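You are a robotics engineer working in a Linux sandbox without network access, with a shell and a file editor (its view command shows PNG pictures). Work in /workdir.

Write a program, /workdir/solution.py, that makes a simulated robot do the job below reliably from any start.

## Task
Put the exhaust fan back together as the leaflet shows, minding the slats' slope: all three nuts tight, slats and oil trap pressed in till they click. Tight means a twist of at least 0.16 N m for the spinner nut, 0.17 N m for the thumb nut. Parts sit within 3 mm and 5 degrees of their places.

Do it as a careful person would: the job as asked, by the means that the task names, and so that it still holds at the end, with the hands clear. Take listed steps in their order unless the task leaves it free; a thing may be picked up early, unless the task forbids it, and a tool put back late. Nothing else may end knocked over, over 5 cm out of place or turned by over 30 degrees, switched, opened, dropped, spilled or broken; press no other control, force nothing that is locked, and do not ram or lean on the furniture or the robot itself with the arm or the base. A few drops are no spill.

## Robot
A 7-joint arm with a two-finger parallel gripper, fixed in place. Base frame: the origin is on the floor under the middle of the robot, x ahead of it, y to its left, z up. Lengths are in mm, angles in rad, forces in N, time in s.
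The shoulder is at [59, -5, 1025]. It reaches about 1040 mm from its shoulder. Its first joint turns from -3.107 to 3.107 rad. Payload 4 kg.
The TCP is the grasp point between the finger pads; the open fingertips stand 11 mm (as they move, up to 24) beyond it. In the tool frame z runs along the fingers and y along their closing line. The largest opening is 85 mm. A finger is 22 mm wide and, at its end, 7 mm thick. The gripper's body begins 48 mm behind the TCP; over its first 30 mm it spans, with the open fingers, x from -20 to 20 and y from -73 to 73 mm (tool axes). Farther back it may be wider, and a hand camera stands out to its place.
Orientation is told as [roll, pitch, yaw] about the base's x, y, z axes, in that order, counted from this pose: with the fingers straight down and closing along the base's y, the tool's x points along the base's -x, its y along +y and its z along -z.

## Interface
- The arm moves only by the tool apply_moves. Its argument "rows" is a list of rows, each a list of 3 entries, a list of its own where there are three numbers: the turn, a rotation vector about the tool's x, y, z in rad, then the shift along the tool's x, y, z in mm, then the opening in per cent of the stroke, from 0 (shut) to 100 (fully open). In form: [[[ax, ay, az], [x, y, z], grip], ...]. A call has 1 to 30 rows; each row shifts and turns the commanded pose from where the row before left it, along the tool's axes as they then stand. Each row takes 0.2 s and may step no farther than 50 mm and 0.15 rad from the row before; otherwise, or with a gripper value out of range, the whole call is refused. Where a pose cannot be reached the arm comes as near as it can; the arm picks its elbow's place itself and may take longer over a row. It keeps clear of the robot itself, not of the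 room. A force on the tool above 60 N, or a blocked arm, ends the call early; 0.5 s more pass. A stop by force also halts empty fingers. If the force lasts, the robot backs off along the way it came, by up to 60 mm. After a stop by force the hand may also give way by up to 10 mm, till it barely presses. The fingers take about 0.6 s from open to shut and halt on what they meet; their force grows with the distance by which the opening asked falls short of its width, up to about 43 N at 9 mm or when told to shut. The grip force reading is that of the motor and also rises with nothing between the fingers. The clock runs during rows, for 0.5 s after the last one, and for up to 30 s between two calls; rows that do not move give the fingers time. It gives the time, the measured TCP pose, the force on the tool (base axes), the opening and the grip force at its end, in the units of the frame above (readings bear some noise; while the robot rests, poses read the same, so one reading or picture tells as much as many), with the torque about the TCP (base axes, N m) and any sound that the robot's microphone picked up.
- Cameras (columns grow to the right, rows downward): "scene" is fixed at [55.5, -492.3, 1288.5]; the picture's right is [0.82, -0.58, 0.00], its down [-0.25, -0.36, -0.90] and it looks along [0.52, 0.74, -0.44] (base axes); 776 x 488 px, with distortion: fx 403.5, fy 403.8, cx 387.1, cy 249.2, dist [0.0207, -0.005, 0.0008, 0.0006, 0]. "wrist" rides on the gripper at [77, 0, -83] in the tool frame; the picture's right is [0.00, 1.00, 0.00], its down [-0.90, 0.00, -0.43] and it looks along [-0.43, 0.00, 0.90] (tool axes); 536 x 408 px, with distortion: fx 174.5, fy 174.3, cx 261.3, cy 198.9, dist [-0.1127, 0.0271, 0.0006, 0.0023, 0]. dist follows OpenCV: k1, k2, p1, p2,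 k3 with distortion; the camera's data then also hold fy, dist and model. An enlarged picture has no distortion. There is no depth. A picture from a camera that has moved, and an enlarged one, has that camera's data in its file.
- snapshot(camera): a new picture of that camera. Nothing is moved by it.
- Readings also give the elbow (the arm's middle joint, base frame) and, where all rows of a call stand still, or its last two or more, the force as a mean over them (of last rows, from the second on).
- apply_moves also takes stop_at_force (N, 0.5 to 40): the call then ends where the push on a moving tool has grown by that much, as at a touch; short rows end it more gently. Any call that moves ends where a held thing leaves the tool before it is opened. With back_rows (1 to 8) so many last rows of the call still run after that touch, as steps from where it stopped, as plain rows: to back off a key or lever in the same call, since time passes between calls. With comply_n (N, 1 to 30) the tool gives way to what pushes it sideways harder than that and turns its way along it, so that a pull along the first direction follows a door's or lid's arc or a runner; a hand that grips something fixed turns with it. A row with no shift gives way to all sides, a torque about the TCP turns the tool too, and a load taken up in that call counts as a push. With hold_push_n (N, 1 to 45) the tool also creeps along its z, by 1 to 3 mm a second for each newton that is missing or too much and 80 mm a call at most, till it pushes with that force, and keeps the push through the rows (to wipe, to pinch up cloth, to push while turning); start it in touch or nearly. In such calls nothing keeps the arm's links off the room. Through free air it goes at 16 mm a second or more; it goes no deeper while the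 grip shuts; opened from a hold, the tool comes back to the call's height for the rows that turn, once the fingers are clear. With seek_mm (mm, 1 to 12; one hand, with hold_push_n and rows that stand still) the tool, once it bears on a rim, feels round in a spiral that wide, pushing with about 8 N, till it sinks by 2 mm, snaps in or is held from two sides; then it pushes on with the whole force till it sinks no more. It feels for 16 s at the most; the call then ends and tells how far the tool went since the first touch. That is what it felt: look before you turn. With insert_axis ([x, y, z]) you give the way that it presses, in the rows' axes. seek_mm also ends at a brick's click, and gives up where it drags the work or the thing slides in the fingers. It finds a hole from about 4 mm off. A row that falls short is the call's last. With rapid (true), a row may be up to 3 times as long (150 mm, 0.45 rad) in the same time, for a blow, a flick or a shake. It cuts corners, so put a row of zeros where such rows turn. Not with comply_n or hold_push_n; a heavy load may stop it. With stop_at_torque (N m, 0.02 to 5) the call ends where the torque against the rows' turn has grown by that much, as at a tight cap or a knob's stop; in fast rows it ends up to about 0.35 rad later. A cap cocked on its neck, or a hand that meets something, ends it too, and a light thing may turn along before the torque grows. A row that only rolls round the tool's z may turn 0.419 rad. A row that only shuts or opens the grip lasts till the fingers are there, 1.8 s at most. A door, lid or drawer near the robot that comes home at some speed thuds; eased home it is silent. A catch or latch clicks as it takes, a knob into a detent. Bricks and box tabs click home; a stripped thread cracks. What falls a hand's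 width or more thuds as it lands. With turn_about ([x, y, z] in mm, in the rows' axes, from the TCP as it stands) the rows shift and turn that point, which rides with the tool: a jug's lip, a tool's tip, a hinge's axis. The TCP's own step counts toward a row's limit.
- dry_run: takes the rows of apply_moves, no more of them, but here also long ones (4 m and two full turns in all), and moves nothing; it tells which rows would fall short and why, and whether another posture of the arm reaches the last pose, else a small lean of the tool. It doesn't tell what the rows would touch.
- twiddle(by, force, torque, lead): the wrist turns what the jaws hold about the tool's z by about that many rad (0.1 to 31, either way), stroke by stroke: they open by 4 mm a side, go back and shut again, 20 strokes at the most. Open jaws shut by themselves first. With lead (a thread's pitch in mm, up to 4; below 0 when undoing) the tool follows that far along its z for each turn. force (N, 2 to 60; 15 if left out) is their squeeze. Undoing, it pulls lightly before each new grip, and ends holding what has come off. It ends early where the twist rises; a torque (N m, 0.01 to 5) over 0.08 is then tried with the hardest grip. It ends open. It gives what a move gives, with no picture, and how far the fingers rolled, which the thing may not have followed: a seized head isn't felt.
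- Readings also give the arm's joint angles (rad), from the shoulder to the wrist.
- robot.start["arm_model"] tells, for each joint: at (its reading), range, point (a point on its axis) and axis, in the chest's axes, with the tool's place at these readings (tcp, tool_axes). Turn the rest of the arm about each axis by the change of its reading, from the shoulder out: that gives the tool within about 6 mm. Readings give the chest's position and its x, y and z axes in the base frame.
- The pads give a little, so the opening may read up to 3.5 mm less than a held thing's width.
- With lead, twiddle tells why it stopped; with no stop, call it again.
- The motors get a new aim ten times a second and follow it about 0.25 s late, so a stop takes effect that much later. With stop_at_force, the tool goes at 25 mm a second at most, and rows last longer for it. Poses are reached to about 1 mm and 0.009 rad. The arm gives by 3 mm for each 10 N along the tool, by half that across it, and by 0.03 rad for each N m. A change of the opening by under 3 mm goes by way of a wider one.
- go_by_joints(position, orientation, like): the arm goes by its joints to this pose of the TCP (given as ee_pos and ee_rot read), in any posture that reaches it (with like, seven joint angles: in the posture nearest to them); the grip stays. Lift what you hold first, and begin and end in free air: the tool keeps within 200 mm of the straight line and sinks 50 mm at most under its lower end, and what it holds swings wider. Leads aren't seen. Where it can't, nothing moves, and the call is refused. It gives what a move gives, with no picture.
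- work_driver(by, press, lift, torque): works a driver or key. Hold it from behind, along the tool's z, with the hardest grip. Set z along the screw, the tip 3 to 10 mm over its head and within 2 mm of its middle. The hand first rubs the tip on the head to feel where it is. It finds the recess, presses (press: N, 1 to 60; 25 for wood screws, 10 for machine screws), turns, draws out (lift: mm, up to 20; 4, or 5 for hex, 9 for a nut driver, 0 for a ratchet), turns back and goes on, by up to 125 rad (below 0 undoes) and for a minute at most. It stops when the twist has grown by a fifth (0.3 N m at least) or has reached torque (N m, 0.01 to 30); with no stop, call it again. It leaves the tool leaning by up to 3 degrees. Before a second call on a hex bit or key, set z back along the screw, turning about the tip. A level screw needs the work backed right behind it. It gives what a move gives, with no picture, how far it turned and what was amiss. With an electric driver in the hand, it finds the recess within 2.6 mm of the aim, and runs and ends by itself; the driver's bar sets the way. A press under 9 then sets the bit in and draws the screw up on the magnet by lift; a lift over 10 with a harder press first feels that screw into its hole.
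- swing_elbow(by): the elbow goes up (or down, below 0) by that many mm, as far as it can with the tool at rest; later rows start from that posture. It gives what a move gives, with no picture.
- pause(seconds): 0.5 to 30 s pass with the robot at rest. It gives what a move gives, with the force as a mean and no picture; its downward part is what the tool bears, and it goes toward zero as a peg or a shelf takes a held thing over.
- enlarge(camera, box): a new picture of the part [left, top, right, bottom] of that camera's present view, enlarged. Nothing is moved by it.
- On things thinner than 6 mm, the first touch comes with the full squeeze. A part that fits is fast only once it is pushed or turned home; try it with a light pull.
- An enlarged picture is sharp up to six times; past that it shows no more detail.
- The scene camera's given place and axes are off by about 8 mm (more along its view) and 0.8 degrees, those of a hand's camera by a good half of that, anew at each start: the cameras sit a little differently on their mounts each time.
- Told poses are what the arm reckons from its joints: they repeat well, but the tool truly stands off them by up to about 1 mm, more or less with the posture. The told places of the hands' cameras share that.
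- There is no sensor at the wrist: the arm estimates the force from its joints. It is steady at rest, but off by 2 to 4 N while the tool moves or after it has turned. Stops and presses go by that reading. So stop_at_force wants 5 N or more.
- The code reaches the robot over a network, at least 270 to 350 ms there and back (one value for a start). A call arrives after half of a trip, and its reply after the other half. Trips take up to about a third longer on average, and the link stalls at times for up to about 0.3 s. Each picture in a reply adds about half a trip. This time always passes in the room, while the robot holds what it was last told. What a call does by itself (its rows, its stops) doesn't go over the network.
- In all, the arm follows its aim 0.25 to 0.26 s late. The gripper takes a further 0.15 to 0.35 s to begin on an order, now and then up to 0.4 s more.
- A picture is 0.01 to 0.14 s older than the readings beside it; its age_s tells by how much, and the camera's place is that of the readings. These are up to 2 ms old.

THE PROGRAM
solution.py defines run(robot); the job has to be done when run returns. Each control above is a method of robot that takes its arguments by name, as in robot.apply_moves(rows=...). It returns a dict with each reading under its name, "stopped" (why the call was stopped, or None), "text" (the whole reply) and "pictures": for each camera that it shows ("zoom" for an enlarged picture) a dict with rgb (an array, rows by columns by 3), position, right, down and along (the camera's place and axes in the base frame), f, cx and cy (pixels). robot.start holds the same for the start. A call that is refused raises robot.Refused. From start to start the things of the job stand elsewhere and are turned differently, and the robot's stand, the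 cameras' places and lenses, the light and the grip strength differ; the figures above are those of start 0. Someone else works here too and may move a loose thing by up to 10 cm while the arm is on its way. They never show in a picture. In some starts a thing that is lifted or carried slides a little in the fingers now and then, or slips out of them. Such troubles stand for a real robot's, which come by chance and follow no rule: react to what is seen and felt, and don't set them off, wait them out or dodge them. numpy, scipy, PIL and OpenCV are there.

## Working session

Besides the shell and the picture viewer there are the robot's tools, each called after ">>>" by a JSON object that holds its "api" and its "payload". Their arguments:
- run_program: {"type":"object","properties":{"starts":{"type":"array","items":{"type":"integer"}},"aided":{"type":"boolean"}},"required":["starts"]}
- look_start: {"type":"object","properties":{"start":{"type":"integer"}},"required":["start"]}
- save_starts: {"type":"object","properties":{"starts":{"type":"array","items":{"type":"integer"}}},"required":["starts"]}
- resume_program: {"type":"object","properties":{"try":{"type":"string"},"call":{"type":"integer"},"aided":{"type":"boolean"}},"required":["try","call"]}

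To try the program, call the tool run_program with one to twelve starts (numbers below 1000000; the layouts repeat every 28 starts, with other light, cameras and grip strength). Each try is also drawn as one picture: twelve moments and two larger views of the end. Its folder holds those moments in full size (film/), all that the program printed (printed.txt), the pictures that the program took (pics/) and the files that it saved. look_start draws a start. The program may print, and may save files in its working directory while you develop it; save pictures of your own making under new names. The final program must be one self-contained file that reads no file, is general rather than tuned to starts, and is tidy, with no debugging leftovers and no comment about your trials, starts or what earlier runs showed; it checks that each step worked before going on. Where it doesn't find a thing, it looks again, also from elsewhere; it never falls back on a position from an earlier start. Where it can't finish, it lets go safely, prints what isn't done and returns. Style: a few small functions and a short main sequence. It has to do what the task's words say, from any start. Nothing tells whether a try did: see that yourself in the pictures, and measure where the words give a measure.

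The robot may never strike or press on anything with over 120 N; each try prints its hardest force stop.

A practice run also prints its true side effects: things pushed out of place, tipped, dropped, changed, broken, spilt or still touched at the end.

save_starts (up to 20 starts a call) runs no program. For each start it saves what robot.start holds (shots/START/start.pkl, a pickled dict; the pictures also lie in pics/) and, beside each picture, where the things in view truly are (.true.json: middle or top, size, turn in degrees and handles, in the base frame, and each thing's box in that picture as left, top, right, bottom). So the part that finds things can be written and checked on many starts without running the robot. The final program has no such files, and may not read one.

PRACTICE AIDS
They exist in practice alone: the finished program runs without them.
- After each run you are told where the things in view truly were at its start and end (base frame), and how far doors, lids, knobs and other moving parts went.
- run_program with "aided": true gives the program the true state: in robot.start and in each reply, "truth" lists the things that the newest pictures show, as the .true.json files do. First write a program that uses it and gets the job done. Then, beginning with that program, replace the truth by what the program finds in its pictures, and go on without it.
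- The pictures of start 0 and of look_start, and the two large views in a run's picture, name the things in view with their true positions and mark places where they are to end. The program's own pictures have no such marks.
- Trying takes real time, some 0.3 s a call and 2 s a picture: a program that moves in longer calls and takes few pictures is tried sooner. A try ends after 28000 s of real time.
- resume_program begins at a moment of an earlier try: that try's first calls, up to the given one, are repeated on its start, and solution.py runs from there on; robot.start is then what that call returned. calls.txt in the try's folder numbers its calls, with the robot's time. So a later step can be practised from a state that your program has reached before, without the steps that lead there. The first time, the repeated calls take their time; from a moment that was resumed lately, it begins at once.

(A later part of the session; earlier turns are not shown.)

```bash
cd /workdir && ls && wc -l src/*.py dev/*.py && cat src/a_geom.py src/b_arm.py src/c_shapes.py
```

```text
dev
pics
runs
shots
solution.py
src
start0
view
   62 src/a_geom.py
  112 src/b_arm.py
   99 src/c_shapes.py
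   46 src/d_parts.py
  241 src/e_eye.py
   94 src/f_plan.py
  371 src/g_job.py
   68 dev/base.py
   34 dev/cal0.py
   57 dev/devlib.py
   40 dev/dims.py
   37 dev/e1.py
   35 dev/e2.py
   39 dev/e3.py
   20 dev/e4.py
   13 dev/e5.py
   46 dev/e6.py
   32 dev/e7.py
   44 dev/e8.py
    7 dev/lay.py
   61 dev/meas.py
   25 dev/meas2.py
   13 dev/mont.py
   52 dev/off.py
   21 dev/t_id.py
   16 dev/t_scan.py
 1685 total
"""Puts the exhaust fan together in the order of its leaflet.

Poses are 4 x 4 matrices in the base frame; lengths are in mm, angles in rad.
"""
from collections import namedtuple
from functools import cache

import cv2
import numpy as np
from numpy import pi
from numpy.linalg import inv, norm
from scipy.spatial.transform import Rotation


class Trouble(Exception):
    """A step did not go as it should."""


# ---------------------------------------------------------------- geometry

def shift(x=0.0, y=0.0, z=0.0):
    pose = np.eye(4)
    pose[:3, 3] = x, y, z
    return pose


def turn(x=0.0, y=0.0, z=0.0):
    pose = np.eye(4)
    pose[:3, :3] = cv2.Rodrigues(np.array([x, y, z], float))[0]
    return pose


def rotvec(pose):
    return Rotation.from_matrix(pose[:3, :3]).as_rotvec()


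def place(pose):
    return pose[:3, 3]


def apply(pose, points):
    return np.asarray(points) @ pose[:3, :3].T + place(pose)


def raised(pose, by):
    return shift(z=by) @ pose


def wrap(angle):
    return (angle + pi) % (2 * pi) - pi


def lean_and_yaw(pose):
    """Splits an orientation into a turn about the vertical and, after it, a lean off the vertical."""
    x, y, z = pose[:3, 2]
    lean = np.array([-y, x, 0]) * np.arctan2(np.hypot(x, y), z) / max(np.hypot(x, y), 1e-9)
    level = turn(*-lean) @ pose
    return lean, np.arctan2(level[1, 0], level[0, 0])


DOWN = turn(x=pi)



# ---------------------------------------------------------------- the arm

SHOULDER = np.array([60.0, 0.0, 1025.0])
UPPER_ARM, FOREARM, HAND = 420.7, 314.4, 309.5
REACH, STROKE = 730.0, 85.0


def fingertip(opening):
    """How far the fingertips stand beyond the TCP."""
    return np.sqrt(57.15 ** 2 - (opening / 2 - 5.5) ** 2) - 32.9


def bearing(point):
    return np.arctan2(point[1] - SHOULDER[1], point[0] - SHOULDER[0])


def spin(tool):
    """The tool's turn away from the middle of the last joint's range."""
    return wrap(lean_and_yaw(tool @ DOWN)[1] - bearing(place(tool)))


def reachable(tool):
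    """Whether the arm, elbow up, gets to this pose with some room left in every joint."""
    wrist = apply(tool, [0, 0, -HAND])
    span = norm(wrist - SHOULDER)
    if not 260 < span < REACH or abs(spin(tool)) > 2.5:
        return False
    elbow = np.arccos((span ** 2 - UPPER_ARM ** 2 - FOREARM ** 2) / (2 * UPPER_ARM * FOREARM))
    pitch = (np.arccos((wrist[2] - SHOULDER[2]) / span)
             + np.arctan2(UPPER_ARM * np.sin(elbow), FOREARM + UPPER_ARM * np.cos(elbow)))
    x, y, z = (inv(turn(z=bearing(wrist)) @ turn(y=pitch)) @ tool)[:3, 2]
    return pitch - elbow > 0.15 and 0.25 < np.arccos(z) < 1.97 and abs(np.arctan2(y, x)) < 1.5


def within_reach(tool):
    """The pose, drawn in toward the robot as far as the arm's length asks."""
    x, y, z = apply(tool, [0, 0, -HAND]) - SHOULDER
    excess = max(0.0, 1 - np.sqrt((REACH + 3) ** 2 - z ** 2) / np.hypot(x, y))
    return shift(-x * excess, -y * excess) @ tool


def way(start, end, step):
    """Poses along a straight line, turning the way round that the last joint allows."""
    (lean0, yaw0), (lean1, _) = lean_and_yaw(start @ DOWN), lean_and_yaw(end @ DOWN)
    swing = spin(end) - spin(start) + bearing(place(end)) - bearing(place(start))
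    path = place(end) - place(start)
    count = int(max(norm(path) / step, np.hypot(swing, norm(lean1 - lean0)) / 0.12)) + 1
    return [within_reach(shift(*place(start) + s * path) @ turn(*lean0 + s * (lean1 - lean0))
                         @ turn(z=yaw0 + s * swing) @ DOWN) for s in np.arange(1, count + 1) / count]


class Arm:
    """Moves the tool, and keeps the last readings and the sounds heard."""

    def __init__(self, robot):
        self.robot, self.width, self.sounds = robot, robot.start["opening"], ""
        self.read(robot.start)

    def read(self, reply):
        roll, pitch, yaw = reply["ee_rot"]
        self.pose = shift(*reply["ee_pos"]) @ turn(z=yaw) @ turn(y=pitch) @ turn(x=roll) @ turn(y=pi)
        self.opening, self.joints, self.twist = reply["opening"], reply["joint angles"], reply["torque"][2]
        self.sounds += str(reply.get("heard", ""))
        return reply["stopped"]

    def follow(self, poses, rest=2, **options):
        """Goes through the poses, one a row, and rests; gives the reason if it was stopped."""
        poses = [self.pose, *poses]
        steps = [inv(a) @ b for a, b in zip(poses, poses[1:])] + [np.eye(4)] * rest
        grip = float(np.clip(100 * self.width / STROKE, 0, 100))
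        rows = [[rotvec(step).round(6).tolist(), place(step).round(4).tolist(), grip] for step in steps]
        for first in range(0, len(rows), 30):
            stopped = self.read(self.robot.apply_moves(rows=rows[first:first + 30], **options))
            if stopped:
                return stopped
        return None

    def move(self, *goals, step=30, within=4.0):
        """Goes through free air by way of the goals."""
        for _ in range(3):
            poses = [self.pose]
            for goal in goals:
                poses += way(poses[-1], goal, step)
            stopped = self.follow(poses[1:])
            goals, miss = goals[-1:], norm(difference(self.pose, poses[-1]) * [1, 1, 0.3, 30, 30, 100])
            if stopped or miss > 40:
                raise Trouble(f"the arm was held up: {stopped or 'out of reach'}")
            if miss < within:
                return

    def feel(self, goal, force, step=2.5):
        """Goes slowly to the goal, or till it pushes with that force; tells whether it was stopped."""
        return bool(self.follow(way(self.pose, goal, step), rest=3, stop_at_force=force))

    def travel(self, goal, height):
        """Up to the height, across, and down to the goal."""
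        self.move(*[raised(pose, height - pose[2, 3]) for pose in (self.pose, goal) if pose[2, 3] < height], goal)

    def untwist(self, height):
        """Brings the elbow back over the hand if the arm has wound itself up."""
        if self.joints[1] < 0 or self.joints[5] < 0 or max(abs(self.joints[2]), abs(self.joints[4]) - 0.4) > 1.3:
            ahead = bearing(place(self.pose))
            self.move(raised(self.pose, max(0.0, height - self.pose[2, 3])))
            position = apply(shift(*SHOULDER[:2]) @ turn(z=ahead), [420, 0, height]).tolist()
            self.read(self.robot.go_by_joints(position=position, orientation=[0, 0, float(wrap(ahead + pi))],
                                              like=[float(ahead), 0.3, 0, 1.5, 0, 1.3, 0]))

    def jaws(self, width):
        self.width = width
        self.follow([], rest=3)

# ---------------------------------------------------------------- shapes

def line(a, b, gap=3.0):
    """Points along an edge, each with the edge's direction."""
    a, b = np.array(a, float), np.array(b, float)
    count = max(1, int(norm(b - a) / gap))
    return np.array([[a + (b - a) * (i + 1) / (count + 1), (b - a) / norm(b - a)] for i in range(count)])


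def circle(radius, z, x=0.0, y=0.0, count=40):
    return np.array([[[x + radius * np.cos(a), y + radius * np.sin(a), z], [-np.sin(a), np.cos(a), 0]]
                     for a in np.arange(count) * 2 * pi / count])


def rectangle(half_x, half_y, z, x=0.0, y=0.0, gap=3.0):
    corners = [(x + i * half_x, y + j * half_y, z) for i, j in ((-1, -1), (1, -1), (1, 1), (-1, 1))]
    return np.concatenate([line(corners[k - 1], corners[k], gap) for k in range(4)])


class Solid:
    """A convex body, given by its bounding planes and the points along its edges."""

    def __init__(self, planes, edges):
        self.planes, self.edges = np.array(planes, float), np.concatenate(edges)

    def at(self, pose):
        return Solid(self.planes @ inv(pose), [moved(pose, self.edges)])

    def distance(self, points):
        return (points @ self.planes[:, :3].T + self.planes[:, 3]).max(axis=-1)

    def hides(self, points, eye, margin=-0.25):
        """Which of the points lie in the solid or behind it, seen from the eye."""
        out = points @ self.planes[:, :3].T + self.planes[:, 3] - margin
        rate = (eye - points) @ self.planes[:, :3].T + 1e-9
        enter = np.where(rate < 0, -out / rate, 0).max(axis=1)
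        leave = np.where(rate > 0, -out / rate, 1).min(axis=1)
        return np.maximum(enter, 0) < np.minimum(leave, 1)


def moved(pose, edges):
    return np.stack([apply(pose, edges[:, 0]), edges[:, 1] @ pose[:3, :3].T], axis=1)


def block(half_x, half_y, low, high, x=0.0, y=0.0, gap=3.0):
    planes = [[1, 0, 0, -x - half_x], [-1, 0, 0, x - half_x], [0, 1, 0, -y - half_y], [0, -1, 0, y - half_y],
              [0, 0, 1, -high], [0, 0, -1, low]]
    posts = [line((x + i, y + j, low), (x + i, y + j, high), gap)
             for i in (-half_x, half_x) for j in (-half_y, half_y)]
    return Solid(planes, [rectangle(half_x, half_y, z, x, y, gap) for z in (low, high)] + posts)


def drum(radius, low, high, x=0.0, y=0.0):
    sides = [[np.cos(a), np.sin(a), 0, -radius - x * np.cos(a) - y * np.sin(a)] for a in np.arange(24) * pi / 12]
    return Solid(sides + [[0, 0, 1, -high], [0, 0, -1, low]], [circle(radius, z, x, y) for z in (low, high)])


@cache
def gripper(opening):
    """The pads, the fingers' links and the gripper's body, in the tool frame."""
    tip, inner = fingertip(opening), opening / 2
    solids = [block(20, 45, -78, -48, gap=8), block(14, 70, -90, -48, gap=8), block(30, 40, -95, -78, gap=8),
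              block(38, 42, -140, -95, gap=8)]
    for side in (-1, 1):
        solids += [block(11, 3.7, tip - 38, tip, y=side * (inner + 3.7)),
                   block(8, 4, tip - 38, tip - 12, y=side * (inner + 11), gap=6),
                   block(19.5, 10, -48, tip - 38, y=side * (inner + 11), gap=8),
                   block(14, 10, -48, tip - 44, y=side * (inner + 28), gap=8)]
    return solids



class Shape:
    """A part, with its origin under its middle. A camera knows it by its edges, and by the colour at its core
    (least and most hue, saturation and brightness). rolls are the ways in which it may lie."""

    def __init__(self, name, solids, edges, core, colour, rolls=(0,), rounded=False):
        self.name, self.solids, self.core, self.colour, self.rounded = name, solids, core[:, 0], colour, rounded
        self.edges = np.random.default_rng(0).permutation(np.concatenate(edges))
        self.hull = np.concatenate([solid.edges[:, 0] for solid in solids])
        self.middle = np.array([0, 0, self.hull[:, 2].max() / 2])
        self.radius = norm(self.hull - self.middle, axis=1).max()
        self.stances = [raised(turn(x=roll), -apply(turn(x=roll), self.hull)[:, 2].min()) for roll in rolls]

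    def hides(self, pose, points, eye, margin=-0.25):
        points, eye = apply(inv(pose), points), apply(inv(pose), eye)
        return np.any([solid.hides(points, eye, margin) for solid in self.solids], axis=0)

    def seen_from(self, pose, eye, count=None):
        """The edges that the part doesn't hide itself, and the flanks of a round one."""
        edges = self.edges[:count]
        if self.rounded:
            x, y, _ = apply(inv(pose), eye)
            radius, _, height = self.solids[0].edges[:, 0].max(axis=0)
            flanks = np.concatenate([line((0, side, 0), (0, side, height), radius / 7) for side in (-radius, radius)])
            edges = np.concatenate([edges, moved(turn(z=np.arctan2(y, x)), flanks)])
        edges = moved(pose, edges)
        return edges[~self.hides(pose, edges[:, 0], eye)]
```

```bash
cd /workdir && cat src/d_parts.py src/e_eye.py
```

```text
def edges_of(*solids):
    return [solid.edges for solid in solids]


def ring(name, radius, height, hole, colour, rolls):
    body = drum(radius, 0, height)
    return Shape(name, [body], [body.edges, circle(hole, height, count=20)],
                 circle((radius + hole) / 2, height - 1, count=6), colour, rolls, rounded=True)


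FLANGE, STUD_TIP, POCKET_Y = 84.0, 111.0, -119.4
STUDS = [(-91, 94), (91, 94)]
SLOTS = [64, 32, 0, -32, -64]
SLAT_SOLIDS = [block(5.8, 9.4, 10.3, 35, gap=2), block(80, 12.9, -1.1, 1.1, gap=8).at(shift(z=18.2) @ turn(x=0.75)),
               *[block(*size, x=x, gap=2.5) for x in (-85, 85) for size in ((4.8, 9.4, 8, 26.6), (4.1, 7.3, 0, 8))]]
WALLS = [block(*size, 0, FLANGE, y=78 + size[1], gap=8).at(turn(z=yaw + k * pi / 2))
         for k in range(4) for yaw, size in ((0, (105, 13.5)), (pi / 4, (32, 19)))]
TRAP_SOLIDS = [block(24.8, 10.7, 0, 35), block(27.7, 13.3, 35, 43.5)]

HOUSING = Shape("housing", [*WALLS, block(31, 14.5, 50, FLANGE, y=POCKET_Y),
                            *[drum(3, FLANGE, STUD_TIP, *stud) for stud in STUDS]],
                [circle(77.8, FLANGE, count=90), rectangle(104.7, 104.7, FLANGE, gap=8),
                 rectangle(25.3, 11.3, FLANGE, y=POCKET_Y)],
                circle(92, FLANGE, count=12), [(-60, 0, 90), (300, 0.2, 300)])
POCKET = Shape("pocket", HOUSING.solids[8:9],
               [rectangle(*size, FLANGE, y=POCKET_Y, gap=2) for size in ((25.3, 11.3), (30.8, 14.4))],
               circle(13, FLANGE, y=POCKET_Y), HOUSING.colour)
SPACER = ring("spacer", 10.8, 9.8, 4.3, [(33, 0.08, 60), (75, 1, 300)], (0, pi / 2))
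ROTOR = Shape("rotor", [drum(18, 0, 26), drum(73, 4, 22)], [circle(17.8, 25.7), circle(4.1, 26, count=24)],
              circle(11, 25, count=8), [(200, 0.35, 50), (228, 1, 300)], rounded=True)
WASHER = ring("washer", 12.8, 4, 4.3, [(-15, 0.3, 50), (13, 1, 300)], (0, 0.45, 0.85))
SPINNER = Shape("spinner nut", [drum(15.5, 0, 13), drum(11, 13, 18), drum(5, 18, 21)], edges_of(drum(15.5, 0, 13)),
                circle(8, 15, count=6), [(150, 0, 110), (300, 0.17, 300)], (0, pi / 2), rounded=True)
FRAME = Shape("frame", [block(*bar, 0, 15.6, x, y, gap=6) for bar, x, y in
                        (((13.5, 105), -91.5, 0), ((13.5, 105), 91.5, 0), ((78, 11), 0, -94), ((78, 11), 0, 94))],
              [rectangle(104.9, 104.9, 15.6, gap=12), rectangle(77.9, 82.8, 15.6, gap=12),
               *[circle(3.3, 15.6, *stud, count=24) for stud in STUDS],
               *[rectangle(4.2, 8.3, 15.6, x, y, gap=4) for x in (-85, 85) for y in SLOTS]],
              rectangle(97, 94, 15, gap=60), [(-60, 0, 35), (26, 0.5, 190)])
THUMB_NUT = ring("thumb nut", 12.1, 13.6, 3.3, [(150, 0, 0), (300, 0.35, 140)], (0, pi / 2))
SLAT = Shape("slat", SLAT_SOLIDS, edges_of(*SLAT_SOLIDS), line((-100, 0, 18), (100, 0, 18), gap=22),
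             [(-60, 0, 50), (300, 0.1, 300)], (0, pi / 2, -pi / 2))
TRAP = Shape("oil trap", TRAP_SOLIDS, edges_of(*TRAP_SOLIDS), rectangle(18, 4, 30, gap=12),
             [(20, 0.6, 40), (35, 1, 300)], (0, 1.5, -1.5, pi))

# ---------------------------------------------------------------- seeing

def camera_pose(picture):
    pose = shift(*picture["position"])
    axes = np.stack([picture["right"], picture["down"], picture["along"]], axis=1)
    pose[:3, :3] = Rotation.from_matrix(axes).as_matrix()
    return pose


def sample(image, pixels, border=cv2.BORDER_CONSTANT):
    return cv2.remap(image, pixels.astype(np.float32), None, cv2.INTER_LINEAR, None, border)


class Eye:
    """The hand camera. Its mount is the told one until it has been calibrated."""

    def __init__(self, arm):
        self.arm, self.lens = arm, arm.robot.start["pictures"]["wrist"]
        self.told = self.mount = inv(arm.pose) @ camera_pose(self.lens)
        self.white = np.array([1.0, 1.0, 0.92])

    def vantages(self, point, height, slants, yaw=0.0):
        """Tool poses from which the camera, that high over the point, sees it at these slants (ahead, left).
        They are all leaned alike as far as the arm needs it."""
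        for lean in sorted(np.arange(-0.6, 0.9, 0.05), key=abs):
            frame = turn(z=bearing(point)) @ turn(y=-lean) @ turn(z=yaw)
            tools = []
            for ahead, left in slants:
                sight = apply(frame, [np.tan(ahead), np.tan(left), -1])
                camera = point + sight * height / sight[2]
                turns = [frame @ turn(y=-ahead - pitch) @ DOWN for pitch in (0.1, -0.05, 0.25)]
                poses = [shift(*camera - apply(axes, place(self.mount))) @ axes for axes in turns]
                tools += [pose for pose in poses if reachable(pose)][:1]
            if len(tools) == len(slants):
                return tools
        return []

    def look(self, point, half, screens=()):
        """An enlarged picture that reaches that far round the point. Screens are (shape, pose) that hide things."""
        lens = self.lens
        rows, columns = lens["rgb"].shape[:2]
        spot = apply(inv(self.arm.pose @ self.mount), point)
        spot[2] = max(spot[2], 50)
        matrix = np.array([[lens["f"], 0, lens["cx"]], [0, lens.get("fy", lens["f"]), lens["cy"]], [0, 0, 1]])
        span = np.array([0, half * norm(spot) / spot[2], 0])
        top, bottom = cv2.projectPoints(np.array([spot - span, spot + span]), np.zeros(3), np.zeros(3), matrix,
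                                        np.array(lens.get("dist", np.zeros(5)), float))[0][:, 0]
        size = np.array([columns, rows]) * np.clip(abs(bottom[1] - top[1]) / rows, 1 / 6, 1)
        corner = np.clip((top + bottom - size) / 2, 0, [columns, rows] - size)
        reply = self.arm.robot.enlarge(camera="wrist", box=[int(v) for v in (*corner, *corner + size)])
        return View(self, reply["pictures"]["zoom"], self.arm.opening, screens)


class View:
    """A picture, with the pose of the tool that it was taken from."""

    def __init__(self, eye, picture, opening, screens=()):
        self.eye, self.tool = eye, camera_pose(picture) @ inv(eye.told)
        self.focal, self.centre = picture["f"], np.array([picture["cx"], picture["cy"]])
        self.image = cv2.GaussianBlur(picture["rgb"].astype(np.float32), (0, 0), 0.8)
        self.size = np.array(self.image.shape[1::-1])
        self.screens = gripper(round(opening)) + [solid.at(inv(self.tool) @ pose)
                                                  for shape, pose in screens for solid in shape.solids]
        dy, dx = np.gradient(self.image, axis=(0, 1))
        tensor = np.stack([dx * dx - dy * dy, 2 * dx * dy, dx * dx + dy * dy], axis=2).sum(axis=3)
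        tensor = cv2.GaussianBlur(tensor, (0, 0), 1.0)
        self.grain = tensor[..., :2] / (tensor[..., 2:] + 20)

    @property
    def camera(self):
        return self.tool @ self.eye.mount

    def pixels(self, points):
        points = apply(inv(self.camera), points)
        return points[..., :2] / np.maximum(points[..., 2:], 1) * self.focal + self.centre

    def rays(self, pixels):
        flat = (pixels - self.centre) / self.focal
        return np.concatenate([flat, np.ones_like(flat[..., :1])], axis=-1) @ self.camera[:3, :3].T

    def shows(self, points):
        """Which points are in the picture and not behind the fingers or another screen."""
        pixels, points = self.pixels(points), apply(inv(self.tool), points)
        behind = [solid.hides(points, place(self.eye.mount), margin=0.7) for solid in self.screens]
        return np.all((pixels > 3) & (pixels < self.size - 4), axis=1) & ~np.any(behind, axis=0)

    def visible(self, shape, pose):
        edges = shape.seen_from(pose, place(self.camera))
        return edges[self.shows(edges[:, 0])]

    def colours(self, pixels):
        return sample(self.image, pixels, cv2.BORDER_REPLICATE)

    def coloured(self, shape):
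        """Where the picture has the part's colour."""
        hsv = cv2.cvtColor((self.image / self.eye.white).astype(np.float32), cv2.COLOR_RGB2HSV)
        hsv[..., 0] = (hsv[..., 0] + 60) % 360 - 60
        return cv2.inRange(hsv, *np.array(shape.colour, float)) // 255

    def likeness(self, edges, offsets=np.zeros((1, 3))):
        """For each offset, how well the directions of the picture's edges match these edges, from -1 to 1."""
        if len(edges) < 8:
            return np.zeros(len(offsets))
        points = edges[:, 0] + offsets.mean(axis=0)
        u, v = (self.pixels(points + 0.1 * edges[:, 1]) - self.pixels(points)).T
        length = np.hypot(u, v)[:, None] + 1e-6
        wanted, weights = np.c_[v * v - u * u, -2 * u * v] / length ** 2, length / length.sum()
        wanted = weights * (wanted - 0.8 * (weights * wanted).sum(axis=0))
        return np.tensordot(sample(self.grain, self.pixels(edges[:, 0] + offsets[:, None])), wanted)

    def nearest_edges(self, edges, reach):
        """For each edge point, the normal of the plane through the camera and the picture's edge near it,
        and that edge's contrast."""
        pixels = self.pixels(edges[:, 0])
        along = self.pixels(edges[:, 0] + 0.1 * edges[:, 1]) - pixels + 1e-9
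        along /= norm(along, axis=1, keepdims=True)
        across = along[:, ::-1] * [-1, 1]
        reach = max(2.0, reach * self.focal / norm(edges[:, 0] - place(self.camera), axis=1).mean())
        offsets = np.arange(-int(reach) - 2, int(reach) + 3)
        probes = pixels[:, None] + offsets[:, None] * across[:, None]
        profile = np.mean([self.colours(probes + k * along[:, None]) for k in (-3, -1.5, 0, 1.5, 3)], axis=0)
        slope = norm(profile[:, 2:] - profile[:, :-2], axis=2)
        left, mid, right = slope[:, :-2], slope[:, 1:-1], slope[:, 2:]
        peaks = np.where((mid >= left) & (mid >= right), mid, 0)
        best = np.arange(len(edges)), (np.sqrt(peaks) * np.exp(-0.5 * (offsets[2:-2] / reach) ** 2)).argmax(axis=1)
        fine = (right[best] - left[best]) / np.maximum(4 * mid[best] - 2 * left[best] - 2 * right[best], 1e-3)
        found = pixels + (offsets[2:-2][best[1]] + np.clip(fine, -0.5, 0.5))[:, None] * across
        normals = np.cross(self.rays(found), self.rays(found + along))
        return normals / norm(normals, axis=1, keepdims=True), peaks[best]


def nudged(pose, change):
    """The pose shifted, and turned about its own origin, along the base's axes."""
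    return shift(*place(pose) + change[:3]) @ turn(*change[3:]) @ shift(*-place(pose)) @ pose


def difference(pose, other):
    return np.r_[place(pose) - place(other), rotvec(pose @ inv(other))]


def edge_equations(shape, pose, view, reach):
    """Linear equations, in pixels, for the change of the part's pose and of the camera's mount."""
    edges = view.visible(shape, pose)
    if len(edges) == 0:
        return np.zeros((0, 14))
    normals, contrast = view.nearest_edges(edges, reach)
    sight = edges[:, 0] - place(view.camera)
    normals *= view.focal / norm(sight, axis=1, keepdims=True)
    axes = view.camera[:3, :3]
    return np.c_[normals, np.cross(edges[:, 0] - place(pose), normals), -normals @ axes,
                 -np.cross(sight, normals) @ axes, -(normals * sight).sum(axis=1), np.clip((contrast - 2) / 6, 0, 1)]


def refine(shape, guess, views, spread, reaches=(2, 1, 0.5, 0.5), mount_spread=(0,) * 6):
    """Draws the shape's edges onto those of the pictures; gives how well they agree (up to 1), and its pose."""
    pose, spread = guess, np.r_[spread, mount_spread] + 1e-7
    for reach in reaches:
        table = np.concatenate([edge_equations(shape, pose, view, reach) for view in views])
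        slopes, misses, trust = table[:, :12] * spread, table[:, 12], table[:, 13]
        prior = np.r_[difference(guess, pose), np.zeros(6)] / spread
        change = np.zeros(12)
        for scale in 0.4 + reach * np.array([4, 2, 1, 0.7, 0.7]):
            weights = trust / (1 + ((misses - slopes @ change) / scale) ** 2) ** 2
            change = np.linalg.solve(slopes.T * weights @ slopes + np.eye(12), slopes.T * weights @ misses + prior)
        change *= spread
        pose = nudged(pose, change[:6])
        views[0].eye.mount = views[0].eye.mount @ shift(*change[6:9]) @ turn(*change[9:])
    likeness = np.mean([view.likeness(view.visible(shape, pose)) for view in views])
    return (likeness + np.sum(trust * (abs(misses) < 1.2)) / max(len(trust), 20)) / 2, pose



def sightings(shape, view, table):
    """Rough poses on the table at which the picture may show the part, each with a score."""
    mask, eye = view.coloured(shape), place(view.camera)
    pitch = 3 if mask.sum() > 12000 else 2
    rays = view.rays(pitch * np.argwhere(mask[::pitch, ::pitch])[:, ::-1])
    found = []
    for stance in shape.stances:
        count = 1 if shape.rounded and stance[2, 2] > 0.99 else int(np.clip(1.4 * shape.radius, 16, 120))
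        level = eye + rays * (table + 2 + apply(stance, shape.core[0])[2] - eye[2]) / rays[:, 2:]
        for pose in (turn(z=2 * pi * k / count) @ stance for k in range(count)):
            core = apply(pose, shape.core)
            spots = level - core[0]
            for point in core[:0:-1]:
                spots = spots[sample(mask, view.pixels(spots + point)[None])[0] > 0] if len(spots) else spots
            if len(spots):
                edges = shape.seen_from(pose, eye - spots.mean(axis=0), count=200)
                spots = spots[np.argsort(-view.likeness(edges[:30], spots))[:150]]
                scored = zip(view.likeness(edges, spots), spots)
                found += distinct(shape, [(score, shift(*spot) @ pose) for score, spot in scored if score > 0.25])
    return found


def distinct(shape, scored, count=8, distance=20, angle=pi):
    """The best of the scored poses, leaving out those that are near a better one."""
    poses = np.array([pose for _, pose in scored]).reshape(-1, 4, 4)
    scores, middles = np.array([score for score, _ in scored]), poses @ np.r_[shape.middle, 1]
    kept, left = [], np.argsort(-scores)
    while len(left) and len(kept) < count:
        kept.append(scored[left[0]])
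        left = left[(norm(middles[left] - middles[left[0]], axis=1) > distance)
                    | (norm((poses[left] - poses[left[0]])[:, :3, :3], axis=(1, 2)) > 1.4 * angle)]
    return kept


def identify(shape, views, table):
    """The parts of this shape that the views show, the surest first, each with its score."""
    def fit(guess, tilt=0.15):
        return refine(shape, guess, views, [4, 4, 4, tilt, tilt, 0.1], reaches=(4, 3, 2, 1, 0.5))

    rough = [pair for view in views for pair in sightings(shape, view, table)]
    fitted = [fit(guess) for _, guess in distinct(shape, rough, count=20, distance=8, angle=0.35)]
    found = []
    for score, pose in distinct(shape, fitted, count=5, distance=18):
        if shape is TRAP:
            pose = max(pose, pose @ turn(z=pi), key=lambda either: hollowness(either, views))
        elif not shape.rounded:
            score, pose = best([fit(pose), fit(pose @ turn(z=pi))])
        lean, yaw = lean_and_yaw(pose)
        if norm(lean) * shape.radius < 2:
            pose = fit(shift(*place(pose)) @ turn(z=yaw), tilt=0)[1]
        found.append((score, pose))
    return [(score, pose) for score, pose in found if score > 0.52]


def best(scored):
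    return max(scored, key=lambda pair: pair[0])


def hollowness(pose, views):
    """Above 0 if the oil trap's +y face shows inner walls, below 0 if it is smooth, 0 if it isn't seen."""
    spreads = []
    for view in views:
        for z in range(3, 30, 2):
            row = apply(pose, line((-23, 10.8, z), (23, 10.8, z), gap=1)[:, 0])
            if not TRAP.hides(pose, row + 4 * pose[:3, 2], place(view.camera)).any() and view.shows(row).all():
                red = np.log(view.colours(view.pixels(row)[None])[0, :, 0] + 5)
                spreads.append(abs(red[3:] - red[:-3]).max())
    return np.mean(spreads) - 0.2 if len(spreads) > 3 else 0.0
```

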